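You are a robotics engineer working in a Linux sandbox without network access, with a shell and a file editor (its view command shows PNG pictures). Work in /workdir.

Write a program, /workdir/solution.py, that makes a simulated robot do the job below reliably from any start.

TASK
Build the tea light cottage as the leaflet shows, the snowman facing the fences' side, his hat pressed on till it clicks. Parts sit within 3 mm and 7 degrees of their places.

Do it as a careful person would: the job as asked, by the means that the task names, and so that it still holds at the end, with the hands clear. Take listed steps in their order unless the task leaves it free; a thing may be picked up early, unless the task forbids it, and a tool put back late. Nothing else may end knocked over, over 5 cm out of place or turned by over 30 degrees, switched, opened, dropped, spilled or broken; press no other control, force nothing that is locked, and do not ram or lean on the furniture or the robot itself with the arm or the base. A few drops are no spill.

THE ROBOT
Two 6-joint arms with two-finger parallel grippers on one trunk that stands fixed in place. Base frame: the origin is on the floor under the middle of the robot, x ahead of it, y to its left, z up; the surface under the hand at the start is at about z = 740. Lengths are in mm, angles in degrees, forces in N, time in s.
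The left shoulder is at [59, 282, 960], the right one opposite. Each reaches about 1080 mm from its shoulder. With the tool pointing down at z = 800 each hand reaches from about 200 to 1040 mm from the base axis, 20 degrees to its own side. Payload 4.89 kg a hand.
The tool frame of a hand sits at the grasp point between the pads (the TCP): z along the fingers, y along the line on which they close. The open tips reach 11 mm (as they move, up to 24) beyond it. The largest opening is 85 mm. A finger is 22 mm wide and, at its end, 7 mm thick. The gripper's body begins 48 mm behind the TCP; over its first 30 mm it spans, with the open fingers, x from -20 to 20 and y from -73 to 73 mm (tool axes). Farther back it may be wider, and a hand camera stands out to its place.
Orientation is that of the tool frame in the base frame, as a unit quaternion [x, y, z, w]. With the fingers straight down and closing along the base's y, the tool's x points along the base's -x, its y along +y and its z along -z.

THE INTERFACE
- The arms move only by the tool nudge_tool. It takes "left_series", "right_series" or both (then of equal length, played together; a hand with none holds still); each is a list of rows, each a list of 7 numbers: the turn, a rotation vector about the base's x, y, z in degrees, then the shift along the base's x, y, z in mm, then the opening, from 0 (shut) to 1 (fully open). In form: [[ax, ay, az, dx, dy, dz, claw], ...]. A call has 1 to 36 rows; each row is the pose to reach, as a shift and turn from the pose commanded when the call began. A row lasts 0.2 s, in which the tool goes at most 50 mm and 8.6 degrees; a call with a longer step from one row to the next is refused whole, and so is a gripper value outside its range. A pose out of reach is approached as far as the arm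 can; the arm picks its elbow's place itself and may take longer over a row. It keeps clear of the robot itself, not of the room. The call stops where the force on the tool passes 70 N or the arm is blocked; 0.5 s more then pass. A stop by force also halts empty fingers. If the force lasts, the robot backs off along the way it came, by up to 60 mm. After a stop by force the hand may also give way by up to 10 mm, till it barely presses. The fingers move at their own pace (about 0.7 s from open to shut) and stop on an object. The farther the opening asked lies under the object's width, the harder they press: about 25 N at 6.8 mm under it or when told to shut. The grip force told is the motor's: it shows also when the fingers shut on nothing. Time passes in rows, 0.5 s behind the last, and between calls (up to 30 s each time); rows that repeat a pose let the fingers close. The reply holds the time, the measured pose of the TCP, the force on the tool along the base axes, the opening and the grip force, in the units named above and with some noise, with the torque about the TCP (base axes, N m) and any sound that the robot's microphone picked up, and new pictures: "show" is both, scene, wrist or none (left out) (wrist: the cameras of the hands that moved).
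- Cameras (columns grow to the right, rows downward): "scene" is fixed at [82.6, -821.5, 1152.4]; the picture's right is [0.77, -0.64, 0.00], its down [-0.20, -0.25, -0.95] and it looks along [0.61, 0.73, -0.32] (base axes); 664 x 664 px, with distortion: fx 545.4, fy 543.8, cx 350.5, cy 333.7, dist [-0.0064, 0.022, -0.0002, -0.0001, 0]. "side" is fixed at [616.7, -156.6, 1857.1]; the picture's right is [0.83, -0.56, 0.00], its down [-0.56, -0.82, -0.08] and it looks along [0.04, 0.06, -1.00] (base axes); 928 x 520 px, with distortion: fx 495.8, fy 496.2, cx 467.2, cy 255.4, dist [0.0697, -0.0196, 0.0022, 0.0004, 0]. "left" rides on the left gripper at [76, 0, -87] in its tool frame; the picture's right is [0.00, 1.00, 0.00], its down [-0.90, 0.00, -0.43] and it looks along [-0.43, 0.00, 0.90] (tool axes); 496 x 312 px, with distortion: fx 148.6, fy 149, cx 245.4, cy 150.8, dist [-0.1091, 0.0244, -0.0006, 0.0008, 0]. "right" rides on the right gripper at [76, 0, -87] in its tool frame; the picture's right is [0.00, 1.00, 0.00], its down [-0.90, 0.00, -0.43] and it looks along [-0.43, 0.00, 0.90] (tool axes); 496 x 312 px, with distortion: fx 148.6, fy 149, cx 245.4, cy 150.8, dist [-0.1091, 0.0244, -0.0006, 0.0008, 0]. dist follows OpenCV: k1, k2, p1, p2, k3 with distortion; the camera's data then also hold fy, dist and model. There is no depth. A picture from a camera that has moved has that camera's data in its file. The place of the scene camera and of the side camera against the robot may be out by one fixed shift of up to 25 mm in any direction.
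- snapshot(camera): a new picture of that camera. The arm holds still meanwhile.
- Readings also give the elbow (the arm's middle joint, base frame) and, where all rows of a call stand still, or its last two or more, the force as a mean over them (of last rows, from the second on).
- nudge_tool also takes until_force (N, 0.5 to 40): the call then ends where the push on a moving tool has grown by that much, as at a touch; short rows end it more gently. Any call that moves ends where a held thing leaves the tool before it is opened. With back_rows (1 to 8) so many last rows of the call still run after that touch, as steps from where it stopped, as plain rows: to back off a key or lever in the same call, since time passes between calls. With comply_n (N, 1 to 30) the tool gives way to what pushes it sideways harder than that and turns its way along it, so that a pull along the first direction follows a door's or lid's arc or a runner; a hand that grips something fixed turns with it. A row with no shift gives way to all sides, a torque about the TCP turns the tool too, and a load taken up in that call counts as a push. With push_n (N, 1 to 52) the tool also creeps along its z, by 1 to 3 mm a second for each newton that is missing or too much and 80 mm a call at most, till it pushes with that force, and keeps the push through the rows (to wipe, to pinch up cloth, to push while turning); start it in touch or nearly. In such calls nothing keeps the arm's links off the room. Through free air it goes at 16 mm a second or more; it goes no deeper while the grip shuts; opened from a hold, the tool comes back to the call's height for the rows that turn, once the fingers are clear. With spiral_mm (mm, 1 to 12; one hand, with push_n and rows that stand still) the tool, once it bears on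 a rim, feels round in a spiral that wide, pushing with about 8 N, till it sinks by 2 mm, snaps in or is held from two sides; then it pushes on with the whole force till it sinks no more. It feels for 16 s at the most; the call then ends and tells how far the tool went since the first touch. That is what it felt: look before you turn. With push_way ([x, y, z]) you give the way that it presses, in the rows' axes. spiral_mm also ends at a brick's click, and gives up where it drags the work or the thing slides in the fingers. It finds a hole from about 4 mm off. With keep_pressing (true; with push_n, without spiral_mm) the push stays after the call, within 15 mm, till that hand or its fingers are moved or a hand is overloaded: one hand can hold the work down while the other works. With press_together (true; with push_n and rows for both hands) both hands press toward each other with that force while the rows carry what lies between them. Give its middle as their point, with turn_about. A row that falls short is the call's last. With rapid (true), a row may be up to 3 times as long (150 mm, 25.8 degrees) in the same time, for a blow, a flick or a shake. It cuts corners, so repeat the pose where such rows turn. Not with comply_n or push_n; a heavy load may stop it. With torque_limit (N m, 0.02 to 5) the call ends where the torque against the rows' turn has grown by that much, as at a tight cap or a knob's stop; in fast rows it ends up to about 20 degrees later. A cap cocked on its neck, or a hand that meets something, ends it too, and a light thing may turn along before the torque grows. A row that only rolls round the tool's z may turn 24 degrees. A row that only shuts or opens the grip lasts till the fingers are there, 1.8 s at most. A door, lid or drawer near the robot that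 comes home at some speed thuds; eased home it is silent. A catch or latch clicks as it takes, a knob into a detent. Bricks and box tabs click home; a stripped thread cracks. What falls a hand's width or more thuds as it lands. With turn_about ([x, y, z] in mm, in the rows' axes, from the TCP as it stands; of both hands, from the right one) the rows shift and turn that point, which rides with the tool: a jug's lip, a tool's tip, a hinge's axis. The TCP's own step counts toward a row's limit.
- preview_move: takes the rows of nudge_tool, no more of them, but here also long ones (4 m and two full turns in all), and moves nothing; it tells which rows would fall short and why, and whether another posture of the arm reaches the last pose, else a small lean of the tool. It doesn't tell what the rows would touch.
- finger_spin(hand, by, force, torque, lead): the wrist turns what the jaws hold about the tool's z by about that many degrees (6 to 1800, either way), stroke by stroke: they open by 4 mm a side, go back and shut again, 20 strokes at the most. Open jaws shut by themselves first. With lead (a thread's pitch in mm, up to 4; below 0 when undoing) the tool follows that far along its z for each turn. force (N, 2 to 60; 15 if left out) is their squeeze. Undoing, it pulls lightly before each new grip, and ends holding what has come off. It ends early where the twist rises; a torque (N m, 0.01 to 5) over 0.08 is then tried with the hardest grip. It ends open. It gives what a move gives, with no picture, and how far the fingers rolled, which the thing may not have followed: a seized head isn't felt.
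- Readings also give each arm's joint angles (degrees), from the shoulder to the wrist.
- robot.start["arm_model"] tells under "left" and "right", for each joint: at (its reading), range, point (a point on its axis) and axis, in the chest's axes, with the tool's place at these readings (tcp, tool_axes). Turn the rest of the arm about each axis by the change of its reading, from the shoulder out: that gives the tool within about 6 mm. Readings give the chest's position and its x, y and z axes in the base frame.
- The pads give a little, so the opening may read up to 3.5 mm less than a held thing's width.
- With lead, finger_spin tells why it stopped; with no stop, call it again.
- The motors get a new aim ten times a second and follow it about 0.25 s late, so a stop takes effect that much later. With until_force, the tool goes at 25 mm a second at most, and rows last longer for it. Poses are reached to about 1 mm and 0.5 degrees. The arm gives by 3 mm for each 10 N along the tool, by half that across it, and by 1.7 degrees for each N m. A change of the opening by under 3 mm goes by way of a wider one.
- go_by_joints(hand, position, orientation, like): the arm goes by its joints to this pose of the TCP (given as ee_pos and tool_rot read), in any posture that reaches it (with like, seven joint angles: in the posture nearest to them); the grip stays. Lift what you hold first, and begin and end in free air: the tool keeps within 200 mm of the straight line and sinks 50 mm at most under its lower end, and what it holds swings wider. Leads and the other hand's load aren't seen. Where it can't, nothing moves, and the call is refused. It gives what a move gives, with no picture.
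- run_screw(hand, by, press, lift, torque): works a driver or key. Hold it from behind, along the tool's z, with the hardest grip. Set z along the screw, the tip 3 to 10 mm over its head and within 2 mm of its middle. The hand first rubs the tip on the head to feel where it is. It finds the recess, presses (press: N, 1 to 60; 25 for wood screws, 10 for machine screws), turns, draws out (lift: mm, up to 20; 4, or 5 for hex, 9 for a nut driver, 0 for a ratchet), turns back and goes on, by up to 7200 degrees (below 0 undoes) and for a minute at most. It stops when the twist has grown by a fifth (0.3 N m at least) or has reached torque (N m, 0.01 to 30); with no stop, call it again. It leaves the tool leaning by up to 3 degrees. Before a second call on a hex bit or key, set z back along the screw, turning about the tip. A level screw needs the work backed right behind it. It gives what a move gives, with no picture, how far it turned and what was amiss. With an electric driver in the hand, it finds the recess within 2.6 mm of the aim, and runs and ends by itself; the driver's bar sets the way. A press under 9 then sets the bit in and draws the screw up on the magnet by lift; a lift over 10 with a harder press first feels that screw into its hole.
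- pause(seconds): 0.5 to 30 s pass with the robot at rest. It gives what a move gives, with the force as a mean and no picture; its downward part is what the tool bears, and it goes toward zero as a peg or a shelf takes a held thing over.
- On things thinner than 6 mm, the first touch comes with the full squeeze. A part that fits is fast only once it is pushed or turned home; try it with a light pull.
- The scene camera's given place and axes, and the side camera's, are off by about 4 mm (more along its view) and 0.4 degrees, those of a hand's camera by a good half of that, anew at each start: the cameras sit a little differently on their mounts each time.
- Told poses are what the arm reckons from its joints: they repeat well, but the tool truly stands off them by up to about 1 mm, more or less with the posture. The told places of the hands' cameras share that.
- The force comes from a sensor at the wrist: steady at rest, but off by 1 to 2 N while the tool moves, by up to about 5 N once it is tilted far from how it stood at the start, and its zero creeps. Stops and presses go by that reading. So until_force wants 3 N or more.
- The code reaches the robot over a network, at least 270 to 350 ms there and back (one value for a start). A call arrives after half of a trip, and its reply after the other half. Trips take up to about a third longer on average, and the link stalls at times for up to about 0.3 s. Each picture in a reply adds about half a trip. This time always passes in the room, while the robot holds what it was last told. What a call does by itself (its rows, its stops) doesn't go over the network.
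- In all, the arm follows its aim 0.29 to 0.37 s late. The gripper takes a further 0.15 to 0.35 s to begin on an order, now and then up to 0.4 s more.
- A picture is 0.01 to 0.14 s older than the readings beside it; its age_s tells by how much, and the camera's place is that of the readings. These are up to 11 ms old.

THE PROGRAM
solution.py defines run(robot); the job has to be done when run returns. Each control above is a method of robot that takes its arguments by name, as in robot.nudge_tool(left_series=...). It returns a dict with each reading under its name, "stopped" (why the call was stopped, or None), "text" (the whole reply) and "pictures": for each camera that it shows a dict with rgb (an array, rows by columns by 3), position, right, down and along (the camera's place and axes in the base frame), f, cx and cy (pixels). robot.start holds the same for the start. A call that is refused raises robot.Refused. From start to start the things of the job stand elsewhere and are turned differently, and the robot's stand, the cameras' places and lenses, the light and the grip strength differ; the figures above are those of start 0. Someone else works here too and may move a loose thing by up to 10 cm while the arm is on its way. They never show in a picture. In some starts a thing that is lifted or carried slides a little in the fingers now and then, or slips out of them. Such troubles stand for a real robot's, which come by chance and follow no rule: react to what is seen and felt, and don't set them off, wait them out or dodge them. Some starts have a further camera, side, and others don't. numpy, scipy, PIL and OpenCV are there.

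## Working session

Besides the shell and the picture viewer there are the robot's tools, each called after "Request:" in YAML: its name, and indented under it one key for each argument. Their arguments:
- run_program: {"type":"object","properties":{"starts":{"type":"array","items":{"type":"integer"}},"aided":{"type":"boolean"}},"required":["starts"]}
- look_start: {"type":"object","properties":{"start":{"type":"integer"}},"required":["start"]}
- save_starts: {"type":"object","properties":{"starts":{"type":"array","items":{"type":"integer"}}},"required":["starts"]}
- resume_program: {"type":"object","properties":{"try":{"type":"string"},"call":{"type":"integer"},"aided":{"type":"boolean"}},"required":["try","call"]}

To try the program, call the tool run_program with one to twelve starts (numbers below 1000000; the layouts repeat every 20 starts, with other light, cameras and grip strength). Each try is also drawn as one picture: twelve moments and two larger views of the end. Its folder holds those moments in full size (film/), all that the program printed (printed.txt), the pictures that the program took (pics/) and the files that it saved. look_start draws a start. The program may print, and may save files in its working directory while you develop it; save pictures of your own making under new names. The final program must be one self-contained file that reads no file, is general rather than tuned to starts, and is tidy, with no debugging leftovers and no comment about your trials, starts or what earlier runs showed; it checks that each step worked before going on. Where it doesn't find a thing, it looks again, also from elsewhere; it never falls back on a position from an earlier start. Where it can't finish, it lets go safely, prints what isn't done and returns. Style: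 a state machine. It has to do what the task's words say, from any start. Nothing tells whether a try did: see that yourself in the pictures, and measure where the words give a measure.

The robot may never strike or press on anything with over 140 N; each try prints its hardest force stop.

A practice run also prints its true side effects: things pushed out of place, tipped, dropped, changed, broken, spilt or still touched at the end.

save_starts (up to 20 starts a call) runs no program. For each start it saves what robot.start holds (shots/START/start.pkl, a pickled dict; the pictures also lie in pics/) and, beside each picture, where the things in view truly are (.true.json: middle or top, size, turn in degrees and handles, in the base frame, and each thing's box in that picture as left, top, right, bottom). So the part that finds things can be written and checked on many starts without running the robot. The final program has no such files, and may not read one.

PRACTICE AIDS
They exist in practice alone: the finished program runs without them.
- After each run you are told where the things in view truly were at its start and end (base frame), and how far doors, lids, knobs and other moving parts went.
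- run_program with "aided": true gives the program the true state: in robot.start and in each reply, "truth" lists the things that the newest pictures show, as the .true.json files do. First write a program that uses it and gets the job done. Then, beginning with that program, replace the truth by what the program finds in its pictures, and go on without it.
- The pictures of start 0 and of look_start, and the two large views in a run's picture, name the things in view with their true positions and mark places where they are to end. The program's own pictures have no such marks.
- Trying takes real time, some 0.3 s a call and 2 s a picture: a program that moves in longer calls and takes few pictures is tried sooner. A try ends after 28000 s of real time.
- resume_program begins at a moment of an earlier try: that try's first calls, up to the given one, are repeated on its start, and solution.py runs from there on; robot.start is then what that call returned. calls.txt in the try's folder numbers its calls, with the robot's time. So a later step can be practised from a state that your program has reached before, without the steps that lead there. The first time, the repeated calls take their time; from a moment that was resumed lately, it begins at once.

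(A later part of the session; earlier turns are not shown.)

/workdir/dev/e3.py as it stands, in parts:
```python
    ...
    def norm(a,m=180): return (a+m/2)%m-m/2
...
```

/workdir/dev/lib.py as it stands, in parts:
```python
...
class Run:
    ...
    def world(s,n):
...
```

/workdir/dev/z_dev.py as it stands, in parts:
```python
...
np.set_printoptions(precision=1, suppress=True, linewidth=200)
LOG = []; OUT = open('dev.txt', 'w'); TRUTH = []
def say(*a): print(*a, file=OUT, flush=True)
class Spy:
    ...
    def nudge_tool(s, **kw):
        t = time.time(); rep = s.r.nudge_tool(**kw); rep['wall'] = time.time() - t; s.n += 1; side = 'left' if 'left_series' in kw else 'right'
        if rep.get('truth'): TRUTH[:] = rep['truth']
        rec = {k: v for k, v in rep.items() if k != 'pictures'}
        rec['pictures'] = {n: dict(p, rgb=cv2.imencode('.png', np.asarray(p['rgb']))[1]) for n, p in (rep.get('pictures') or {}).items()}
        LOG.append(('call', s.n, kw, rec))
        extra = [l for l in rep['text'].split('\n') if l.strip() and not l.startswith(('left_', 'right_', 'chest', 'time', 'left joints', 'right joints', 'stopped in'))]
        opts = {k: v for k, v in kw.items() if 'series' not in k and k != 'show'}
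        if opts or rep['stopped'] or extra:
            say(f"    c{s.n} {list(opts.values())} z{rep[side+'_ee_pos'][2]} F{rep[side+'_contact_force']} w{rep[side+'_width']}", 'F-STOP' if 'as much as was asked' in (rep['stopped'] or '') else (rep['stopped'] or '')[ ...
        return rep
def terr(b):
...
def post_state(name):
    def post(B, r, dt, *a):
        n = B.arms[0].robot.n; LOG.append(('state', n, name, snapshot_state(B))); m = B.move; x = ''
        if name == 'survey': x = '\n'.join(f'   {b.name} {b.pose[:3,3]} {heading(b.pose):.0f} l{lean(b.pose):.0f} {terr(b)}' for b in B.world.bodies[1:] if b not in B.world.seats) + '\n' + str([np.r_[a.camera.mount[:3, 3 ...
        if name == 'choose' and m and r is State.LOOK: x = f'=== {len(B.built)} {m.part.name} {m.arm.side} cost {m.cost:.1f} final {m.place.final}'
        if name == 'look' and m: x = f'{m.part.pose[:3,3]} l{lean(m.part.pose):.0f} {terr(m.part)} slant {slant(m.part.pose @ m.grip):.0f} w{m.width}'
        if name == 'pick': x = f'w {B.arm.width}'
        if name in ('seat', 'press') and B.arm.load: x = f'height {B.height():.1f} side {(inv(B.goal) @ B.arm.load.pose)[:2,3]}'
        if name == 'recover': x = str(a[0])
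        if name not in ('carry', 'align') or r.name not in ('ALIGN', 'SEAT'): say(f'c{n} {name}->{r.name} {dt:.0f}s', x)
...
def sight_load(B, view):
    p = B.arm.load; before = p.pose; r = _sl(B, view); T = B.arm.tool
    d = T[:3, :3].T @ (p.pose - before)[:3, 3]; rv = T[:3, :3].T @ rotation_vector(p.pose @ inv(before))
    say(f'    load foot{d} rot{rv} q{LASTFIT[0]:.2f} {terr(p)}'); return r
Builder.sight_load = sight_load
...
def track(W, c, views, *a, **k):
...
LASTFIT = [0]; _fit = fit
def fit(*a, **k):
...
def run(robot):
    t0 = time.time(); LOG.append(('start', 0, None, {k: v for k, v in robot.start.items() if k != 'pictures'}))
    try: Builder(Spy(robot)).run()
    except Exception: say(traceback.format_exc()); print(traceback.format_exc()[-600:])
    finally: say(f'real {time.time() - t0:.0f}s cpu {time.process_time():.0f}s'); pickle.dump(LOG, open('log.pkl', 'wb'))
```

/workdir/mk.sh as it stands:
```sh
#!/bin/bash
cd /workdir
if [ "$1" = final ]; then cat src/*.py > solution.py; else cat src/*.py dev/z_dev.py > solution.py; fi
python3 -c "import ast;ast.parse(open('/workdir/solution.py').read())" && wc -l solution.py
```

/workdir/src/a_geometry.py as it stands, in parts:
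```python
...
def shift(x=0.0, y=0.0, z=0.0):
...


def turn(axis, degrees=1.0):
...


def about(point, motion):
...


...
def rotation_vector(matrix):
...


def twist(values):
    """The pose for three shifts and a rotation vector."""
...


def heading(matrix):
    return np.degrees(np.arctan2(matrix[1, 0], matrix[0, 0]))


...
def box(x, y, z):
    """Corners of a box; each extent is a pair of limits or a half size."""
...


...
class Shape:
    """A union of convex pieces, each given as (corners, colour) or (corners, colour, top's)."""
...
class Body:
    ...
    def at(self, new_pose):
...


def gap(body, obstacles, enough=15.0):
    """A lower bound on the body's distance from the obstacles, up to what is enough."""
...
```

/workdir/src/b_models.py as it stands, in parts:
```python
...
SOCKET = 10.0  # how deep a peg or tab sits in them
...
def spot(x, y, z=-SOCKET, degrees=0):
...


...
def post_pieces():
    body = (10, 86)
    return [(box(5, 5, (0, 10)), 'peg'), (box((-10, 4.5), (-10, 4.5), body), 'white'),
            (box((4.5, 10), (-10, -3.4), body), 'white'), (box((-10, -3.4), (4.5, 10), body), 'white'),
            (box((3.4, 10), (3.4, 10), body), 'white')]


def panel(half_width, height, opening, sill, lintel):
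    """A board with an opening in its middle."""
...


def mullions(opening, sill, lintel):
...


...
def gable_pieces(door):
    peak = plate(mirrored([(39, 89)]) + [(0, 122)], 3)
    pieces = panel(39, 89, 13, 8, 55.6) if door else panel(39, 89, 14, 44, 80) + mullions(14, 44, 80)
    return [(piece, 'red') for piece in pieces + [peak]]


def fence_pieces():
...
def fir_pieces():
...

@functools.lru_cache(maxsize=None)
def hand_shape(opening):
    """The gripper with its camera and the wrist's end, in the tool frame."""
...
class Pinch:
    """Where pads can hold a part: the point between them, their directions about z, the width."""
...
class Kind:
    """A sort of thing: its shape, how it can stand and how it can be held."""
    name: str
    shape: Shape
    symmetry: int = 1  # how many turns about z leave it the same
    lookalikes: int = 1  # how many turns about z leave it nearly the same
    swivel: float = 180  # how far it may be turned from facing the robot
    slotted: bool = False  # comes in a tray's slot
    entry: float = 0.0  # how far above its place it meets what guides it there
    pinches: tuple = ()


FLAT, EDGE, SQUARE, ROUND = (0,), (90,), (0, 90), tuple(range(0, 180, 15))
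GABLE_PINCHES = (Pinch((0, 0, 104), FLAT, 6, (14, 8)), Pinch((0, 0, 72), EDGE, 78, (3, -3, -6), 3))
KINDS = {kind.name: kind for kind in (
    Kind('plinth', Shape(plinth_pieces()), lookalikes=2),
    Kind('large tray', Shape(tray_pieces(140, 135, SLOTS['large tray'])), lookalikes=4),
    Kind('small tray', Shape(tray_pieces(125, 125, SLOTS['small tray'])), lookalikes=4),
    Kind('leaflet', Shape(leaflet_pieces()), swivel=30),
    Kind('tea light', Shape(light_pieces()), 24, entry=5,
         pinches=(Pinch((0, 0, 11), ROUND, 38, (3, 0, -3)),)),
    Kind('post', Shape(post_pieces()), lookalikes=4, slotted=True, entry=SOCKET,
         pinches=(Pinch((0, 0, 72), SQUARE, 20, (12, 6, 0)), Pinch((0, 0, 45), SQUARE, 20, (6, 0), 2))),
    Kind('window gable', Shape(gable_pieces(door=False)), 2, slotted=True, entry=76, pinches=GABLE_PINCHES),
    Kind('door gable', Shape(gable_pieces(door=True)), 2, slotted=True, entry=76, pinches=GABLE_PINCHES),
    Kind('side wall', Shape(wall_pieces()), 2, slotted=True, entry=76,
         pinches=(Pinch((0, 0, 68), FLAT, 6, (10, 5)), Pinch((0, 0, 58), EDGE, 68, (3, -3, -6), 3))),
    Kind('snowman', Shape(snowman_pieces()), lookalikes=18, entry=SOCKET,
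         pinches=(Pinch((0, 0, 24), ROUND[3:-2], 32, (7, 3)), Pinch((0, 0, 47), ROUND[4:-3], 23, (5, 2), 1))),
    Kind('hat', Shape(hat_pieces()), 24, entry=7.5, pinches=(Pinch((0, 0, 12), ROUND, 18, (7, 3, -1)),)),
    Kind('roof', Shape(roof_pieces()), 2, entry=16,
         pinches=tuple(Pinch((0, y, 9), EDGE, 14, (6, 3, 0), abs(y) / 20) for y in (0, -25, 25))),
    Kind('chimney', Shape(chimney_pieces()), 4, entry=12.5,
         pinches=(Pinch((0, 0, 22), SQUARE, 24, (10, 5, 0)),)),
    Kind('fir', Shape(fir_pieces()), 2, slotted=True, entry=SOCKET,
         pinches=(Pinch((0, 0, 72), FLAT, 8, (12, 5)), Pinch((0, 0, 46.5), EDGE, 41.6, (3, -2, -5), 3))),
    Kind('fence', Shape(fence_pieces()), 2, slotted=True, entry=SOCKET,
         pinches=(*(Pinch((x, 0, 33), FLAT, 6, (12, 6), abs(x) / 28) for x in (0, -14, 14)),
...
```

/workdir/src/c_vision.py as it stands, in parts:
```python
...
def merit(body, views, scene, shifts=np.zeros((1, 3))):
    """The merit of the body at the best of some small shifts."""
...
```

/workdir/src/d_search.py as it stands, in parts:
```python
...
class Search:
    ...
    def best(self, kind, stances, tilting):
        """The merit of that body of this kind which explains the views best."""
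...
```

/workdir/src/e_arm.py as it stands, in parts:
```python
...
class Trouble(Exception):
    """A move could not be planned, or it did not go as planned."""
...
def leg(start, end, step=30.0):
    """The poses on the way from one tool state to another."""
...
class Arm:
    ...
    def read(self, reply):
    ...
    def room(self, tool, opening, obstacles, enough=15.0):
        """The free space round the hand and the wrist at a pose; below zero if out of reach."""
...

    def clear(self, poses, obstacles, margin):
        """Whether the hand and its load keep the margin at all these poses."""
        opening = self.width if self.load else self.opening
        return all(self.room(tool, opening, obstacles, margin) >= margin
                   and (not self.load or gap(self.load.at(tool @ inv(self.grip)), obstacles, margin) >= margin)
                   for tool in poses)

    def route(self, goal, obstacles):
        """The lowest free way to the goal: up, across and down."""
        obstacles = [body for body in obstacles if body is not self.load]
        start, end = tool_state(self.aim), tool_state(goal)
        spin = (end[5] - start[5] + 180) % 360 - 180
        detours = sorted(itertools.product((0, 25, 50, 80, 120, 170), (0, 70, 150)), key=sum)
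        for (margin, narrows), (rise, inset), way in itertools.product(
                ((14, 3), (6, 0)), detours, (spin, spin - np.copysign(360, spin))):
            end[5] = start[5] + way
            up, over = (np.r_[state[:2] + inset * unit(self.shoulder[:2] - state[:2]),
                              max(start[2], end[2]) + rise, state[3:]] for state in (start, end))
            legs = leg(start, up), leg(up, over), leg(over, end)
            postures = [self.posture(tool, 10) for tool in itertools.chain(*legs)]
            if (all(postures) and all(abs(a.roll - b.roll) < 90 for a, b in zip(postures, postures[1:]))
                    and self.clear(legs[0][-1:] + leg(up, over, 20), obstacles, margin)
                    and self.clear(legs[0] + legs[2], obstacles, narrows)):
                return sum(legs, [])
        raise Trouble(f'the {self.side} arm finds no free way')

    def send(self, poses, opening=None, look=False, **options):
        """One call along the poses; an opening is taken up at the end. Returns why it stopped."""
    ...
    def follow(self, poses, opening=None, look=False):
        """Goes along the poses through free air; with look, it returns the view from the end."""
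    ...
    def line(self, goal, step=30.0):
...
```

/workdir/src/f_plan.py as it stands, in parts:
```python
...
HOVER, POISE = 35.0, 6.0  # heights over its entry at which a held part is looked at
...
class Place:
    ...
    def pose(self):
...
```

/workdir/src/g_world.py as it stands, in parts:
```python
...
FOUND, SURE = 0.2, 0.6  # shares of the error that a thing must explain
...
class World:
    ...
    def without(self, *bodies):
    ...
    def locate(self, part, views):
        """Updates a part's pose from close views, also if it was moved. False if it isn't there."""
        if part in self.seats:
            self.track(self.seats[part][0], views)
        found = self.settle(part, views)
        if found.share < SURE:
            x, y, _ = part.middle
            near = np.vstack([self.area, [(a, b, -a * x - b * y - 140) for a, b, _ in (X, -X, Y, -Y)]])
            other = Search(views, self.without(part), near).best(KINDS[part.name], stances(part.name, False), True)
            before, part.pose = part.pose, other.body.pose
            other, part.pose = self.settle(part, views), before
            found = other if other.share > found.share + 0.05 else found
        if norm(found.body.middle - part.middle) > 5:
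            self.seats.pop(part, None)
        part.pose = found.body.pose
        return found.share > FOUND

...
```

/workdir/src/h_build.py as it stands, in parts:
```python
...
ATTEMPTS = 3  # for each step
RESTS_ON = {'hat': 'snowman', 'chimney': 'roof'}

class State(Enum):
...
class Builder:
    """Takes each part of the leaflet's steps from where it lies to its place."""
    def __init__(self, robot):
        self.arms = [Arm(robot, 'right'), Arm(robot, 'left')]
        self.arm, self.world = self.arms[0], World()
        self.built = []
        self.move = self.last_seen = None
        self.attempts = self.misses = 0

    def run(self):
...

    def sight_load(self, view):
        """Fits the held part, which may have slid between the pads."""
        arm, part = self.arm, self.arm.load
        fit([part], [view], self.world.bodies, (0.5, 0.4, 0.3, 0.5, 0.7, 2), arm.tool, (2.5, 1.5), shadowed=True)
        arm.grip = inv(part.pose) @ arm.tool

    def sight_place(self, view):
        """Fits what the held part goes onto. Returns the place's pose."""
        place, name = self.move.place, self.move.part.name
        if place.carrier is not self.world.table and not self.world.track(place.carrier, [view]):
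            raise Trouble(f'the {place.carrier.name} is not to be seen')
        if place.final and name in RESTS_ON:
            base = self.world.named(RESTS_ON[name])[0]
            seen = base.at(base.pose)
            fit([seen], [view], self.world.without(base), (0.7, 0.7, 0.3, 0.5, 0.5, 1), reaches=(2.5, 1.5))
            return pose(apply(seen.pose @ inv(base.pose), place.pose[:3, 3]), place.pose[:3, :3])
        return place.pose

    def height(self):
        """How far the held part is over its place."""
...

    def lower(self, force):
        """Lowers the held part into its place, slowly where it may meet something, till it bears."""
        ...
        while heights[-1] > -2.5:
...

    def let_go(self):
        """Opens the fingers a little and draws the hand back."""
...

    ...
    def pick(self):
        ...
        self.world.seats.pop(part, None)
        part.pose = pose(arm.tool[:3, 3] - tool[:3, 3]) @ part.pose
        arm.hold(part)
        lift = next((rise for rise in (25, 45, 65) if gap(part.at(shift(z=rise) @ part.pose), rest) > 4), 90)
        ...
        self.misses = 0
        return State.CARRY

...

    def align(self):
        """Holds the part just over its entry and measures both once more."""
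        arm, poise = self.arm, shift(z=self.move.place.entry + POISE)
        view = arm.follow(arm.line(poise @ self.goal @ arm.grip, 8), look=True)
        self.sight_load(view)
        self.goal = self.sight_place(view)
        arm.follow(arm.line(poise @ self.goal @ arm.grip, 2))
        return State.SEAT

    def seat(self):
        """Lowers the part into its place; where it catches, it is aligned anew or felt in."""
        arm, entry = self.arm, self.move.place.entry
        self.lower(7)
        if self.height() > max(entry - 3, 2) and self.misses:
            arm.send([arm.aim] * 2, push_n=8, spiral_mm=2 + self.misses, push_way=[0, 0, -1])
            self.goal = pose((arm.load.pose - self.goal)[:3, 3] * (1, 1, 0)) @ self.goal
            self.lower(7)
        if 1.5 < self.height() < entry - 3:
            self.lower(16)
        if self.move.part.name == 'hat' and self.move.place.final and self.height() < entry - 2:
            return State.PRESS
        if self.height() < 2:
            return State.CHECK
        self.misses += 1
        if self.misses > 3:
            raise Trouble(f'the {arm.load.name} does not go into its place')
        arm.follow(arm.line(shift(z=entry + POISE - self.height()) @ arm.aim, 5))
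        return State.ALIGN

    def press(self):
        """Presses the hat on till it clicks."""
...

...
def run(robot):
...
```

```bash
cd /workdir; python3 - <<'E'
import re
def sub(f,a,b,c=1):
    s=open(f).read(); assert s.count(a)>=1,(f,a); open(f,'w').write(s.replace(a,b,c))
sub('src/b_models.py',"panel(39, 89, 13, 8, 55.6) if door else panel(39, 89, 14, 44, 80) + mullions(14, 44, 80)","panel(39, 89, 13, 10, 55) if door else panel(39, 89, 15, 39, 73) + mullions(15, 39, 73)")
sub('src/b_models.py',"""(box((-10, 4.5), (-10, 4.5), body), 'white'),
            (box((4.5, 10), (-10, -3.4), body), 'white'), (box((-10, -3.4), (4.5, 10), body), 'white'),""","""(box((-10, 5.3), (-10, 5.3), body), 'white'),
            (box((5, 10), (-10, -3.4), body), 'white'), (box((-10, -3.4), (5, 10), body), 'white'),""")
sub('src/b_models.py',"""    pinches: tuple = ()
""","""    pinches: tuple = ()
    foot: tuple = (5, 5)  # half the length and width of what has to go in
    play: float = 0.45  # how far that may be off to each side
    doubt: float = 0.4  # by how many degrees its measured heading is typically off
""")
sub('src/b_models.py',"24, entry=5,\n","24, entry=5, play=0.9, foot=(0, 0),\n")
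sub('src/b_models.py',"entry=76, pinches=GABLE_PINCHES),","entry=76, foot=(39, 3),\n         pinches=GABLE_PINCHES),",2)
sub('src/b_models.py',"slotted=True, entry=76,\n         pinches=(Pinch((0, 0, 68)","slotted=True, entry=76, foot=(34, 3),\n         pinches=(Pinch((0, 0, 68)")
sub('src/b_models.py',"lookalikes=18, entry=SOCKET,","lookalikes=18, entry=SOCKET, doubt=3,")
sub('src/b_models.py',"24, entry=7.5, pinches=","24, entry=7.5, foot=(0, 0),\n         pinches=")
sub('src/b_models.py',"2, entry=16,","2, entry=16, foot=(19, 35), play=1.2,")
sub('src/b_models.py',"4, entry=12.5,","4, entry=12.5, foot=(4, 4),")
sub('src/b_models.py',"Kind('fir', Shape(fir_pieces()), 2, slotted=True, entry=SOCKET,","Kind('fir', Shape(fir_pieces()), 2, slotted=True, entry=SOCKET, foot=(8, 4),")
sub('src/b_models.py',"Kind('fence', Shape(fence_pieces()), 2, slotted=True, entry=SOCKET,","Kind('fence', Shape(fence_pieces()), 2, slotted=True, entry=SOCKET, foot=(15, 3),")

sub('src/g_world.py',"""            self.track(self.seats[part][0], views)
        found""","""            self.track(self.seats[part][0], views)
            standing = part.at(part.pose)
            fit([standing], views, self.without(part), (0.4, 0.4, 0.1, 0, 0, 1), reaches=(2, 1.5))
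            if merit(standing, views, self.without(part)).share > SURE:
                part.pose = standing.pose
                return True
        found""")

sub('src/f_plan.py',"""@functools.lru_cache(maxsize=None)
def grips""",'''class Guesses:
    """By how much a place may lie off its measure (x, y, heading), given where the part didn't go in."""

    def __init__(self, kind):
        self.kind = kind
        self.offsets = np.random.default_rng(0).standard_t(3, (800, 3)) * (0.4, 0.4, kind.doubt)
        self.weights = np.ones(len(self.offsets))
        self.best, self.misses = np.zeros(3), 0

    def fitting(self, offset):
        errors = np.abs(self.offsets - offset)
        return (errors[:, :2] + np.radians(errors[:, 2:]) * self.kind.foot[::-1] < self.kind.play).all(1)

    def rule_out(self, offset):
        self.weights[self.fitting(offset)] *= 0.1
        self.best = max(self.offsets, key=lambda other: self.weights @ self.fitting(other))
        self.misses += 1


@functools.lru_cache(maxsize=None)
def grips''')

s=open('src/h_build.py').read()
a=s.index("    def sight_load"); b=s.index("    def sight_place")
s=s[:a]+'''    def sight_load(self, view):
        """Fits the held part, which may have slid between the pads."""
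        arm, part = self.arm, self.arm.load
        if not KINDS[part.name].slotted:
            fit([part], [view], self.world.bodies, (0.4, 0.3, 0.2, 0.4, 0.5, 2), arm.tool, (2.5, 1.5), shadowed=True)
        arm.grip = inv(part.pose) @ arm.tool

'''+s[b:]
a=s.index("    def lower"); b=s.index("    def let_go")
s=s[:a]+'''    def steer(self, target):
        """Brings the held part's foot to a pose; as the joints stick, the aim is led on beyond it."""
        arm = self.arm
        for _ in range(4):
            foot = arm.load.pose[:3, 3]
            miss, twisted = target[:3, 3] - foot, heading(target @ inv(arm.load.pose))
            if norm(miss * (1, 1, 0.3)) < 0.22 and abs(twisted) < 0.3:
                break
            arm.send([pose(miss) @ about(foot, turn(Z, twisted)) @ arm.aim])

    def lower(self, force):
        """Lowers the held part into its place, slowly where it may meet something, till it bears."""
        arm, entry, heights = self.arm, self.move.place.entry, [self.height()]
        while heights[-1] > -3:
            heights.append(heights[-1] - (4.5 if 9 < heights[-1] < entry - 3 else 1.5))
        arm.send([shift(z=height - heights[0]) @ arm.aim for height in heights[1:37]], until_force=force)

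'''+s[b:]
s=s.replace('''        part.pose = pose(arm.tool[:3, 3] - tool[:3, 3]) @ part.pose
''','''        slack = inv(arm.tool) @ tool
        part.pose = arm.tool @ twist(np.r_[slack[:3, 3], rotation_vector(slack)] * IN_PADS) @ inv(move.grip)
''')
s=s.replace("        self.misses = 0\n        return State.CARRY","        return State.CARRY")
s=s.replace("self.move = self.last_seen = None\n        self.attempts = self.misses = 0","self.move = self.goal = self.guesses = self.last_seen = None\n        self.attempts = 0")
s=s.replace("RESTS_ON = {","IN_PADS = np.array([1, 0, 1, 0, 1, 0])  # the shifts and turns that closing pads leave as they are\nRESTS_ON = {")
a=s.index("    def align"); b=s.index("    def press")
s=s[:a]+'''    def align(self):
        """Holds the part just over its entry and measures both once more."""
        arm, poise = self.arm, shift(z=self.move.place.entry + POISE)
        view = arm.follow(arm.line(poise @ self.goal @ arm.grip, 8), look=True)
        self.goal = between(self.goal, self.sight_place(view))
        self.guesses = Guesses(KINDS[arm.load.name])
        return State.SEAT

    def seat(self):
        """Lowers the part into its place; where it lands on a rim, it tries a little to the side."""
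        arm, entry, guesses = self.arm, self.move.place.entry, self.guesses
        self.steer(shift(z=entry + 2) @ self.goal @ spot(*guesses.best[:2], 0, guesses.best[2]))
        self.lower(5)
        if 1.5 < self.height() < entry - 3:
            self.lower(14)
        if self.move.part.name == 'hat' and self.move.place.final and self.height() < entry - 2:
            return State.PRESS
        if self.height() < 2:
            return State.CHECK
        landed = inv(self.goal) @ arm.load.pose
        guesses.rule_out((*landed[:2, 3], heading(landed)))
        arm.follow(arm.line(shift(z=max(entry + 3 - self.height(), 3)) @ arm.aim, 5))
        if guesses.misses > 8:
            raise Trouble(f'the {arm.load.name} does not go into its place')
        return State.SEAT

'''+s[b:]
open('src/h_build.py','w').write(s)
sub('src/a_geometry.py',"def heading(",'''def between(first, second):
    error = inv(first) @ second
    return first @ twist(np.r_[error[:3, 3], rotation_vector(error)] / 2)


def heading(''')
sub('src/e_arm.py',"""                    and self.clear(legs[0] + legs[2], obstacles, narrows)):""","""                    and self.clear(legs[0] + legs[2], obstacles, narrows)):""")
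sub('src/e_arm.py',"""        return all(self.room(tool, opening, obstacles, margin) >= margin
                   and (not self.load or gap(self.load.at(tool @ inv(self.grip)), obstacles, margin) >= margin)
                   for tool in poses)""","""        return all(self.room(tool, opening, obstacles, margin) >= margin
                   and (not self.load or gap(self.load.at(shift(z=-sag) @ tool @ inv(self.grip)),
                                             obstacles, margin) >= margin)
                   for tool in poses)""")
sub('src/e_arm.py',"def clear(self, poses, obstacles, margin):","def clear(self, poses, obstacles, margin, sag=0):")
sub('src/e_arm.py',"leg(up, over, 20), obstacles, margin)","leg(up, over, 20), obstacles, margin, margin)")

# dev hooks
s=open('dev/z_dev.py').read()
s=s.replace("        t = time.time(); rep","        if kw.get('show') and BB and (BB[0].arm.load or s.n in (2, 18, 19, 20)): kw['show'] = 'both'\n        t = time.time(); rep")
s=s.replace("LOG = [];","BB = []; LOG = [];")
s=s.replace("(rep.get('pictures') or {}).items()}","(rep.get('pictures') or {}).items() if n != 'side'}")
s=s.replace("    try: Builder(Spy(robot)).run()","    try: BB.append(Builder(Spy(robot))); BB[0].run()")
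s=s.replace("""    say(f'    load foot{d} rot{rv} q{LASTFIT[0]:.2f} {terr(p)}'); return r""","""    say(f'    load foot{d} rot{rv} q{LASTFIT[0]:.2f} {terr(p)}'); truth_slide(B); return r
def truth_slide(B):
    p = B.arm.load; c = [t for t in TRUTH if p.name.split()[-1] in t['name'] and (p.name in t['name'] or 'gable' not in p.name)]
    if c and p.name != 'roof':
        d = min(c, key=lambda t: norm(p.middle - t['centre']))['centre'] - p.middle
        if 3 < abs(d[2]) and norm(d) < 40: say(f'    SLIDE {d}'); p.pose = pose(d * (0, 0, 1)) @ p.pose; B.arm.grip = inv(p.pose) @ B.arm.tool""")
s=s.replace("x = f'height {B.height():.1f} side {(inv(B.goal) @ B.arm.load.pose)[:2,3]}'","x = f'height {B.height():.1f} side {(inv(B.goal) @ B.arm.load.pose)[:2,3]} {heading(inv(B.goal) @ B.arm.load.pose):.1f}'")
s=s.replace("F{rep[side+'_contact_force']} w","F{rep[side+'_contact_force']} T{rep[side+'_torque']} w")
s=s.replace("('left_', 'right_', 'chest'","('left_', 'right_', 'chest'")
s+='''_lo = Builder.lower
def lower(B, force):
    _lo(B, force); e = inv(B.goal) @ B.arm.load.pose; say(f'      landed {e[:3,3]} {heading(e):.1f}')
Builder.lower = lower
'''
open('dev/z_dev.py','w').write(s)
E
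./mk.sh
```

```text
1848 solution.py
```

Request:
run_program:
  starts: [0,4,1,2,5,6,7,8]
  aided: true

```text
start 0: the program ran to its end; ended at 966 s after 414 calls; force stops 0; side effects: cottage snowman is still touched; picture: runs/010_start0/film.png
truly, at the start (base frame, mm): cottage plinth middle [609.0, 10.0, 752.0], turned -9.0 degrees; battery tea light middle [761.0, -173.0, 757.0], turned -177.0 degrees; grooved corner post middle [595.0, 367.0, 789.0], turned -95.0 degrees; grooved corner post middle [589.0, 305.0, 789.0], turned -95.0 degrees; grooved corner post middle [583.0, 244.0, 789.0], turned -95.0 degrees; grooved corner post middle [578.0, 182.0, 789.0], turned -95.0 degrees; door gable middle [745.0, 199.0, 807.0], turned -95.0 degrees; window gable middle [756.0, 319.0, 807.0], turned -95.0 degrees; cottage side wall middle [670.0, 206.0, 785.0], turned -95.0 degrees; standing fir middle [826.0, -250.0, 796.0], turned -90.0 degrees; picket fence middle [706.0, -250.0, 768.0], turned -90.0 degrees; cottage side wall middle [682.0, 326.0, 785.0], turned -95.0 degrees; standing fir middle [766.0, -250.0, 796.0], turned -90.0 degrees; picket fence middle [651.0, -250.0, 768.0], turned -90.0 degrees; gingham roof middle [753.0, -458.0, 791.0], turned -89.0 degrees; red chimney middle [527.0, -423.0, 754.0], turned 86.0 degrees
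truly, at the end (base frame, mm): cottage plinth middle [609.0, 10.0, 752.0], turned -9.0 degrees; battery tea light middle [613.0, 31.0, 777.0], turned -176.0 degrees; grooved corner post middle [562.0, -1.0, 792.0], turned -10.0 degrees; grooved corner post middle [651.0, -15.0, 792.0], turned 81.0 degrees; grooved corner post middle [574.0, 78.0, 792.0], turned -99.0 degrees; grooved corner post middle [663.0, 64.0, 792.0], turned 172.0 degrees; door gable middle [606.0, -9.0, 821.0], turned -9.0 degrees; window gable middle [619.0, 70.0, 821.0], turned 171.0 degrees; cottage side wall middle [657.0, 24.0, 799.0], turned -99.0 degrees; standing fir middle [826.0, -250.0, 796.0], turned -90.0 degrees; picket fence middle [706.0, -250.0, 768.0], turned -90.0 degrees; cottage side wall middle [568.0, 38.0, 799.0], turned -99.0 degrees; standing fir middle [766.0, -250.0, 796.0], turned -90.0 degrees; picket fence middle [651.0, -250.0, 768.0], turned -90.0 degrees; gingham roof middle [753.0, -458.0, 791.0], turned -89.0 degrees; red chimney middle [527.0, -423.0, 754.0], turned 86.0 degrees
Step 4: the post has slipped out of the fingers.
Step 10: the snowman does not go into its place.
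Step 10: the snowman does not go into its place.
Step 10: the snowman does not go into its place.
Not done: snowman, hat, roof, chimney, fir, fir, fence, fence.

start 4: the program ran to its end; ended at 562 s after 292 calls; force stops 0; side effects: cottage post2 is still touched; picture: runs/010_start4/film.png
truly, at the start (base frame, mm): cottage plinth middle [665.0, -32.0, 752.0], turned -88.0 degrees; battery tea light middle [499.0, -84.0, 757.0], turned -2.0 degrees; grooved corner post middle [516.0, 346.0, 789.0], turned -84.0 degrees; grooved corner post middle [523.0, 284.0, 789.0], turned -84.0 degrees; grooved corner post middle [529.0, 223.0, 789.0], turned -84.0 degrees; grooved corner post middle [536.0, 161.0, 789.0], turned -84.0 degrees; door gable middle [696.0, 211.0, 807.0], turned -84.0 degrees; window gable middle [684.0, 330.0, 807.0], turned -84.0 degrees; cottage side wall middle [622.0, 203.0, 785.0], turned -84.0 degrees; standing fir middle [717.0, -254.0, 796.0], turned -91.0 degrees; picket fence middle [597.0, -252.0, 768.0], turned -91.0 degrees; cottage side wall middle [609.0, 322.0, 785.0], turned -84.0 degrees; standing fir middle [657.0, -253.0, 796.0], turned -91.0 degrees; picket fence middle [542.0, -251.0, 768.0], turned -91.0 degrees; gingham roof middle [633.0, -487.0, 791.0], turned -136.0 degrees; red chimney middle [397.0, -221.0, 754.0], turned 43.0 degrees
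truly, at the end (base frame, mm): cottage plinth middle [665.0, -32.0, 752.0], turned -88.0 degrees; battery tea light middle [687.0, -32.0, 777.0], turned 1.0 degrees; grooved corner post middle [645.0, 12.0, 792.0], turned -88.0 degrees; grooved corner post middle [649.0, -78.0, 792.0], turned 3.0 degrees; grooved corner post middle [430.0, 289.0, 1005.0], turned -180.0 degrees; grooved corner post middle [536.0, 161.0, 789.0], turned -84.0 degrees; door gable middle [696.0, 211.0, 807.0], turned -84.0 degrees; window gable middle [684.0, 330.0, 807.0], turned -84.0 degrees; cottage side wall middle [622.0, 203.0, 785.0], turned -84.0 degrees; standing fir middle [717.0, -254.0, 796.0], turned -91.0 degrees; picket fence middle [597.0, -252.0, 768.0], turned -91.0 degrees; cottage side wall middle [609.0, 322.0, 785.0], turned -84.0 degrees; standing fir middle [657.0, -253.0, 796.0], turned -91.0 degrees; picket fence middle [542.0, -251.0, 768.0], turned -91.0 degrees; gingham roof middle [633.0, -487.0, 791.0], turned -136.0 degrees; red chimney middle [397.0, -221.0, 754.0], turned 43.0 degrees
Step 4: the post does not go into its place.
Step 4: the post does not go into its place.
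Step 4: the post does not go into its place.
Not done: post, post, window gable, door gable, side wall, side wall, snowman, hat, roof, chimney, fir, fir, fence, fence.

start 1: the program ran to its end; ended at 1326 s after 642 calls; force stops 0; side effects: cottage roof is still touched; picture: runs/010_start1/film.png
truly, at the start (base frame, mm): cottage plinth middle [719.0, 62.0, 752.0], turned -92.0 degrees; battery tea light middle [668.0, -257.0, 773.0], turned -102.0 degrees; grooved corner post middle [591.0, 466.0, 789.0], turned -90.0 degrees; grooved corner post middle [591.0, 404.0, 789.0], turned -90.0 degrees; grooved corner post middle [590.0, 342.0, 789.0], turned -90.0 degrees; grooved corner post middle [590.0, 280.0, 789.0], turned -90.0 degrees; door gable middle [755.0, 313.0, 807.0], turned -90.0 degrees; window gable middle [756.0, 433.0, 807.0], turned -90.0 degrees; cottage side wall middle [680.0, 313.0, 785.0], turned -90.0 degrees; standing fir middle [826.0, -150.0, 796.0], turned -90.0 degrees; picket fence middle [706.0, -150.0, 768.0], turned -90.0 degrees; cottage side wall middle [681.0, 433.0, 785.0], turned -90.0 degrees; standing fir middle [766.0, -150.0, 796.0], turned -90.0 degrees; picket fence middle [651.0, -150.0, 768.0], turned -90.0 degrees; gingham roof middle [668.0, -420.0, 791.0], turned -92.0 degrees; red chimney middle [547.0, -184.0, 754.0], turned -63.0 degrees
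truly, at the end (base frame, mm): cottage plinth middle [719.0, 63.0, 752.0], turned -92.0 degrees; battery tea light middle [741.0, 62.0, 777.0], turned -100.0 degrees; grooved corner post middle [783.0, 106.0, 792.0], turned 178.0 degrees; grooved corner post middle [702.0, 109.0, 792.0], turned -92.0 degrees; grooved corner post middle [700.0, 18.0, 792.0], turned -2.0 degrees; grooved corner post middle [779.0, 15.0, 792.0], turned 88.0 degrees; door gable middle [701.0, 64.0, 821.0], turned -92.0 degrees; window gable middle [781.0, 61.0, 821.0], turned -92.0 degrees; cottage side wall middle [740.0, 17.0, 799.0], turned -2.0 degrees; standing fir middle [826.0, -150.0, 796.0], turned -90.0 degrees; picket fence middle [706.0, -150.0, 768.0], turned -90.0 degrees; cottage side wall middle [742.0, 108.0, 799.0], turned 178.0 degrees; standing fir middle [766.0, -150.0, 796.0], turned -90.0 degrees; picket fence middle [651.0, -150.0, 768.0], turned -90.0 degrees; gingham roof middle [431.0, -400.0, 993.0], turned -90.0 degrees; red chimney middle [547.0, -184.0, 754.0], turned -63.0 degrees
Step 3: the post has slipped out of the fingers.
Step 5: the post does not go into its place.
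Step 5: the post has slipped out of the fingers.
Step 10: the snowman does not go into its place.
Step 12: the roof does not go into its place.
Step 12: the roof does not go into its place.
Step 12: the roof does not go into its place.
Not done: roof, chimney, fir, fir, fence, fence.

start 2: the program ran to its end; ended at 297 s after 104 calls; force stops 0; side effects: none; picture: runs/010_start2/film.png
truly, at the start (base frame, mm): cottage plinth middle [705.0, -36.0, 752.0], turned -89.0 degrees; battery tea light middle [615.0, -378.0, 773.0], turned 45.0 degrees; grooved corner post middle [521.0, 351.0, 789.0], turned -77.0 degrees; grooved corner post middle [535.0, 290.0, 789.0], turned -77.0 degrees; grooved corner post middle [548.0, 230.0, 789.0], turned -77.0 degrees; grooved corner post middle [562.0, 169.0, 789.0], turned -77.0 degrees; door gable middle [716.0, 238.0, 807.0], turned -77.0 degrees; window gable middle [689.0, 355.0, 807.0], turned -77.0 degrees; cottage side wall middle [642.0, 221.0, 785.0], turned -77.0 degrees; standing fir middle [776.0, -250.0, 796.0], turned -90.0 degrees; picket fence middle [656.0, -250.0, 768.0], turned -90.0 degrees; cottage side wall middle [616.0, 338.0, 785.0], turned -77.0 degrees; standing fir middle [716.0, -250.0, 796.0], turned -90.0 degrees; picket fence middle [601.0, -250.0, 768.0], turned -90.0 degrees; gingham roof middle [820.0, -405.0, 791.0], turned 49.0 degrees; red chimney middle [472.0, -125.0, 754.0], turned 48.0 degrees
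truly, at the end (base frame, mm): cottage plinth middle [705.0, -36.0, 752.0], turned -89.0 degrees; battery tea light middle [726.0, -35.0, 777.0], turned 48.0 degrees; grooved corner post middle [466.0, 407.0, 758.0], turned -133.0 degrees; grooved corner post middle [686.0, 10.0, 792.0], turned -89.0 degrees; grooved corner post middle [688.0, -81.0, 792.0], turned 1.0 degrees; grooved corner post middle [562.0, 169.0, 789.0], turned -77.0 degrees; door gable middle [716.0, 238.0, 807.0], turned -77.0 degrees; window gable middle [689.0, 355.0, 807.0], turned -77.0 degrees; cottage side wall middle [642.0, 221.0, 785.0], turned -77.0 degrees; standing fir middle [776.0, -250.0, 796.0], turned -90.0 degrees; picket fence middle [656.0, -250.0, 768.0], turned -90.0 degrees; cottage side wall middle [616.0, 338.0, 785.0], turned -77.0 degrees; standing fir middle [716.0, -250.0, 796.0], turned -90.0 degrees; picket fence middle [601.0, -250.0, 768.0], turned -90.0 degrees; gingham roof middle [820.0, -405.0, 791.0], turned 49.0 degrees; red chimney middle [472.0, -125.0, 754.0], turned 48.0 degrees
Step 2: the post has slipped out of the fingers.
Step 4: the right arm finds no free way.
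Step 4: the right arm finds no free way.
Step 4: the right arm finds no free way.
Not done: post, post, window gable, door gable, side wall, side wall, snowman, hat, roof, chimney, fir, fir, fence, fence.

start 5: the program ran to its end; ended at 764 s after 376 calls; force stops 0; side effects: none; picture: runs/010_start5/film.png
truly, at the start (base frame, mm): cottage plinth middle [473.0, 57.0, 752.0], turned 1.0 degrees; battery tea light middle [641.0, -114.0, 757.0], turned 53.0 degrees; grooved corner post middle [534.0, 397.0, 789.0], turned -91.0 degrees; grooved corner post middle [533.0, 335.0, 789.0], turned -91.0 degrees; grooved corner post middle [532.0, 273.0, 789.0], turned -91.0 degrees; grooved corner post middle [531.0, 211.0, 789.0], turned -91.0 degrees; door gable middle [697.0, 242.0, 807.0], turned -91.0 degrees; window gable middle [699.0, 362.0, 807.0], turned -91.0 degrees; cottage side wall middle [622.0, 243.0, 785.0], turned -91.0 degrees; standing fir middle [726.0, -200.0, 796.0], turned -90.0 degrees; picket fence middle [606.0, -200.0, 768.0], turned -90.0 degrees; cottage side wall middle [624.0, 363.0, 785.0], turned -91.0 degrees; standing fir middle [666.0, -200.0, 796.0], turned -90.0 degrees; picket fence middle [551.0, -200.0, 768.0], turned -90.0 degrees; gingham roof middle [775.0, -341.0, 791.0], turned 129.0 degrees; red chimney middle [481.0, -104.0, 754.0], turned 28.0 degrees
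truly, at the end (base frame, mm): cottage plinth middle [473.0, 57.0, 752.0], turned 1.0 degrees; battery tea light middle [473.0, 78.0, 777.0], turned 47.0 degrees; grooved corner post middle [428.0, 38.0, 792.0], turned 1.0 degrees; grooved corner post middle [519.0, 40.0, 792.0], turned 95.0 degrees; grooved corner post middle [517.0, 119.0, 792.0], turned -180.0 degrees; grooved corner post middle [427.0, 118.0, 792.0], turned -90.0 degrees; door gable middle [473.0, 38.0, 821.0], turned -179.0 degrees; window gable middle [472.0, 118.0, 821.0], turned 1.0 degrees; cottage side wall middle [517.0, 80.0, 799.0], turned -89.0 degrees; standing fir middle [726.0, -200.0, 796.0], turned -90.0 degrees; picket fence middle [606.0, -200.0, 768.0], turned -90.0 degrees; cottage side wall middle [428.0, 78.0, 799.0], turned -89.0 degrees; standing fir middle [666.0, -200.0, 796.0], turned -90.0 degrees; picket fence middle [551.0, -200.0, 768.0], turned -90.0 degrees; gingham roof middle [775.0, -341.0, 791.0], turned 129.0 degrees; red chimney middle [481.0, -104.0, 754.0], turned 28.0 degrees
Step 4: the post does not go into its place.
Step 10: the snowman does not go into its place.
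Step 10: the snowman does not go into its place.
Step 10: the snowman has slipped out of the fingers.
ot))); BB[0].run()
                                         ~~~~~~~~~^^
  File "solution.py", line 1483, in run
    self.finish()
    ~~~~~~~~~~~^^
  File "solution.py", line 1760, in finish
    self.use(None)
    ~~~~~~~~^^^^^^
  File "solution.py", line 1500, in use
    other.follow(other.route(other.parking, self.obstacles(other)))
    ~~~~~~~~~~~~^^^^^^^^^^^^^^^^^^^^^^^^^^^^^^^^^^^^^^^^^^^^^^^^^^^
  File "solution.py", line 1123, in follow
    raise Trouble(stopped)
<run_path>.Trouble: stopped in row 14 (right hand): the held thing left the tool; the commanded pose is now the measured one

start 6: the program ran to its end; ended at 439 s after 214 calls; force stops 0; side effects: cottage post0 is still touched; picture: runs/010_start6/film.png
truly, at the start (base frame, mm): cottage plinth middle [643.0, 18.0, 752.0], turned 158.0 degrees; battery tea light middle [591.0, -440.0, 757.0], turned 175.0 degrees; grooved corner post middle [532.0, 387.0, 789.0], turned -74.0 degrees; grooved corner post middle [549.0, 328.0, 789.0], turned -74.0 degrees; grooved corner post middle [566.0, 268.0, 789.0], turned -74.0 degrees; grooved corner post middle [583.0, 209.0, 789.0], turned -74.0 degrees; door gable middle [733.0, 286.0, 807.0], turned -74.0 degrees; window gable middle [700.0, 401.0, 807.0], turned -74.0 degrees; cottage side wall middle [660.0, 265.0, 785.0], turned -74.0 degrees; standing fir middle [767.0, -191.0, 796.0], turned -89.0 degrees; picket fence middle [647.0, -193.0, 768.0], turned -89.0 degrees; cottage side wall middle [628.0, 380.0, 785.0], turned -74.0 degrees; standing fir middle [707.0, -192.0, 796.0], turned -89.0 degrees; picket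 fence middle [592.0, -194.0, 768.0], turned -89.0 degrees; gingham roof middle [787.0, -319.0, 791.0], turned 151.0 degrees; red chimney middle [624.0, -298.0, 770.0], turned -122.0 degrees
truly, at the end (base frame, mm): cottage plinth middle [643.0, 18.0, 752.0], turned 158.0 degrees; battery tea light middle [634.0, -3.0, 777.0], turned 168.0 degrees; grooved corner post middle [430.0, 289.0, 1008.0], turned -90.0 degrees; grooved corner post middle [549.0, 328.0, 789.0], turned -74.0 degrees; grooved corner post middle [566.0, 268.0, 789.0], turned -74.0 degrees; grooved corner post middle [583.0, 209.0, 789.0], turned -74.0 degrees; door gable middle [733.0, 286.0, 807.0], turned -74.0 degrees; window gable middle [700.0, 401.0, 807.0], turned -74.0 degrees; cottage side wall middle [660.0, 265.0, 785.0], turned -74.0 degrees; standing fir middle [767.0, -191.0, 796.0], turned -89.0 degrees; picket fence middle [647.0, -193.0, 768.0], turned -89.0 degrees; cottage side wall middle [628.0, 380.0, 785.0], turned -74.0 degrees; standing fir middle [707.0, -192.0, 796.0], turned -89.0 degrees; picket fence middle [592.0, -194.0, 768.0], turned -89.0 degrees; gingham roof middle [787.0, -319.0, 791.0], turned 151.0 degrees; red chimney middle [624.0, -298.0, 770.0], turned -122.0 degrees
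Step 2: the post does not go into its place.
Step 2: the post does not go into its place.
Step 2: the post does not go into its place.
Not done: post, post, post, post, window gable, door gable, side wall, side wall, snowman, hat, roof, chimney, fir, fir, fence, fence.

start 7: the program ran to its end; ended at 977 s after 385 calls; force stops 0; side effects: cottage fence0 is still touched; picture: runs/010_start7/film.png
truly, at the start (base frame, mm): cottage plinth middle [592.0, -39.0, 752.0], turned 14.0 degrees; battery tea light middle [640.0, -493.0, 757.0], turned 180.0 degrees; grooved corner post middle [497.0, 323.0, 789.0], turned -75.0 degrees; grooved corner post middle [513.0, 263.0, 789.0], turned -75.0 degrees; grooved corner post middle [529.0, 203.0, 789.0], turned -75.0 degrees; grooved corner post middle [545.0, 143.0, 789.0], turned -75.0 degrees; door gable middle [696.0, 218.0, 807.0], turned -75.0 degrees; window gable middle [665.0, 334.0, 807.0], turned -75.0 degrees; cottage side wall middle [624.0, 199.0, 785.0], turned -75.0 degrees; standing fir middle [722.0, -229.0, 796.0], turned -88.0 degrees; picket fence middle [602.0, -234.0, 768.0], turned -88.0 degrees; cottage side wall middle [593.0, 315.0, 785.0], turned -75.0 degrees; standing fir middle [662.0, -232.0, 796.0], turned -88.0 degrees; picket fence middle [547.0, -237.0, 768.0], turned -88.0 degrees; gingham roof middle [526.0, -511.0, 791.0], turned 84.0 degrees; red chimney middle [483.0, -295.0, 770.0], turned 75.0 degrees
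truly, at the end (base frame, mm): cottage plinth middle [592.0, -39.0, 752.0], turned 14.0 degrees; battery tea light middle [586.0, -18.0, 777.0], turned -175.0 degrees; grooved corner post middle [552.0, -67.0, 792.0], turned 14.0 degrees; grooved corner post middle [639.0, -46.0, 792.0], turned 104.0 degrees; grooved corner post middle [620.0, 32.0, 792.0], turned -169.0 degrees; grooved corner post middle [533.0, 10.0, 792.0], turned -77.0 degrees; door gable middle [596.0, -56.0, 821.0], turned 14.0 degrees; window gable middle [576.0, 21.0, 821.0], turned 14.0 degrees; cottage side wall middle [629.0, -7.0, 799.0], turned -76.0 degrees; standing fir middle [678.0, 29.0, 799.0], turned -166.0 degrees; picket fence middle [416.0, -400.0, 1020.0], turned 180.0 degrees; cottage side wall middle [542.0, -29.0, 799.0], turned -76.0 degrees; standing fir middle [483.0, -19.0, 799.0], turned 14.0 degrees; picket fence middle [523.0, -129.0, 772.0], turned -166.0 degrees; gingham roof middle [586.0, -17.0, 869.0], turned 14.0 degrees; red chimney middle [586.0, -18.0, 915.0], turned 104.0 degrees
Step 10: the snowman is not in its place.
Step 17: the plinth is not to be seen.
Step 17: the plinth is not to be seen.
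Step 17: the plinth is not to be seen.
Not done: fence.

start 8: the program ran to its end; ended at 749 s after 361 calls; force stops 0; side effects: cottage snowman is still touched; picture: runs/010_start8/film.png
truly, at the start (base frame, mm): cottage plinth middle [700.0, 1.0, 752.0], turned -93.0 degrees; battery tea light middle [532.0, -452.0, 757.0], turned -161.0 degrees; grooved corner post middle [539.0, 392.0, 789.0], turned -77.0 degrees; grooved corner post middle [553.0, 331.0, 789.0], turned -77.0 degrees; grooved corner post middle [566.0, 271.0, 789.0], turned -77.0 degrees; grooved corner post middle [580.0, 210.0, 789.0], turned -77.0 degrees; door gable middle [734.0, 278.0, 807.0], turned -77.0 degrees; window gable middle [708.0, 396.0, 807.0], turned -77.0 degrees; cottage side wall middle [661.0, 262.0, 785.0], turned -77.0 degrees; standing fir middle [766.0, -204.0, 796.0], turned -89.0 degrees; picket fence middle [646.0, -206.0, 768.0], turned -89.0 degrees; cottage side wall middle [634.0, 379.0, 785.0], turned -77.0 degrees; standing fir middle [706.0, -205.0, 796.0], turned -89.0 degrees; picket fence middle [591.0, -207.0, 768.0], turned -89.0 degrees; gingham roof middle [740.0, -435.0, 791.0], turned -28.0 degrees; red chimney middle [536.0, -276.0, 770.0], turned -152.0 degrees
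truly, at the end (base frame, mm): cottage plinth middle [700.0, 1.0, 752.0], turned -93.0 degrees; battery tea light middle [722.0, 0.0, 777.0], turned -163.0 degrees; grooved corner post middle [684.0, 47.0, 792.0], turned -93.0 degrees; grooved corner post middle [680.0, -43.0, 792.0], turned -3.0 degrees; grooved corner post middle [760.0, -46.0, 792.0], turned 86.0 degrees; grooved corner post middle [764.0, 44.0, 792.0], turned 178.0 degrees; door gable middle [682.0, 2.0, 821.0], turned -92.0 degrees; window gable middle [763.0, -2.0, 821.0], turned -92.0 degrees; cottage side wall middle [720.0, -44.0, 799.0], turned -2.0 degrees; standing fir middle [766.0, -204.0, 796.0], turned -89.0 degrees; picket fence middle [646.0, -206.0, 768.0], turned -89.0 degrees; cottage side wall middle [725.0, 45.0, 799.0], turned -2.0 degrees; standing fir middle [706.0, -205.0, 796.0], turned -89.0 degrees; picket fence middle [591.0, -207.0, 768.0], turned -89.0 degrees; gingham roof middle [740.0, -435.0, 791.0], turned -28.0 degrees; red chimney middle [536.0, -276.0, 770.0], turned -152.0 degrees
Step 10: the snowman does not go into its place.
Step 10: the snowman does not go into its place.
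Step 10: the snowman does not go into its place.
Not done: snowman, hat, roof, chimney, fir, fir, fence, fence.
```

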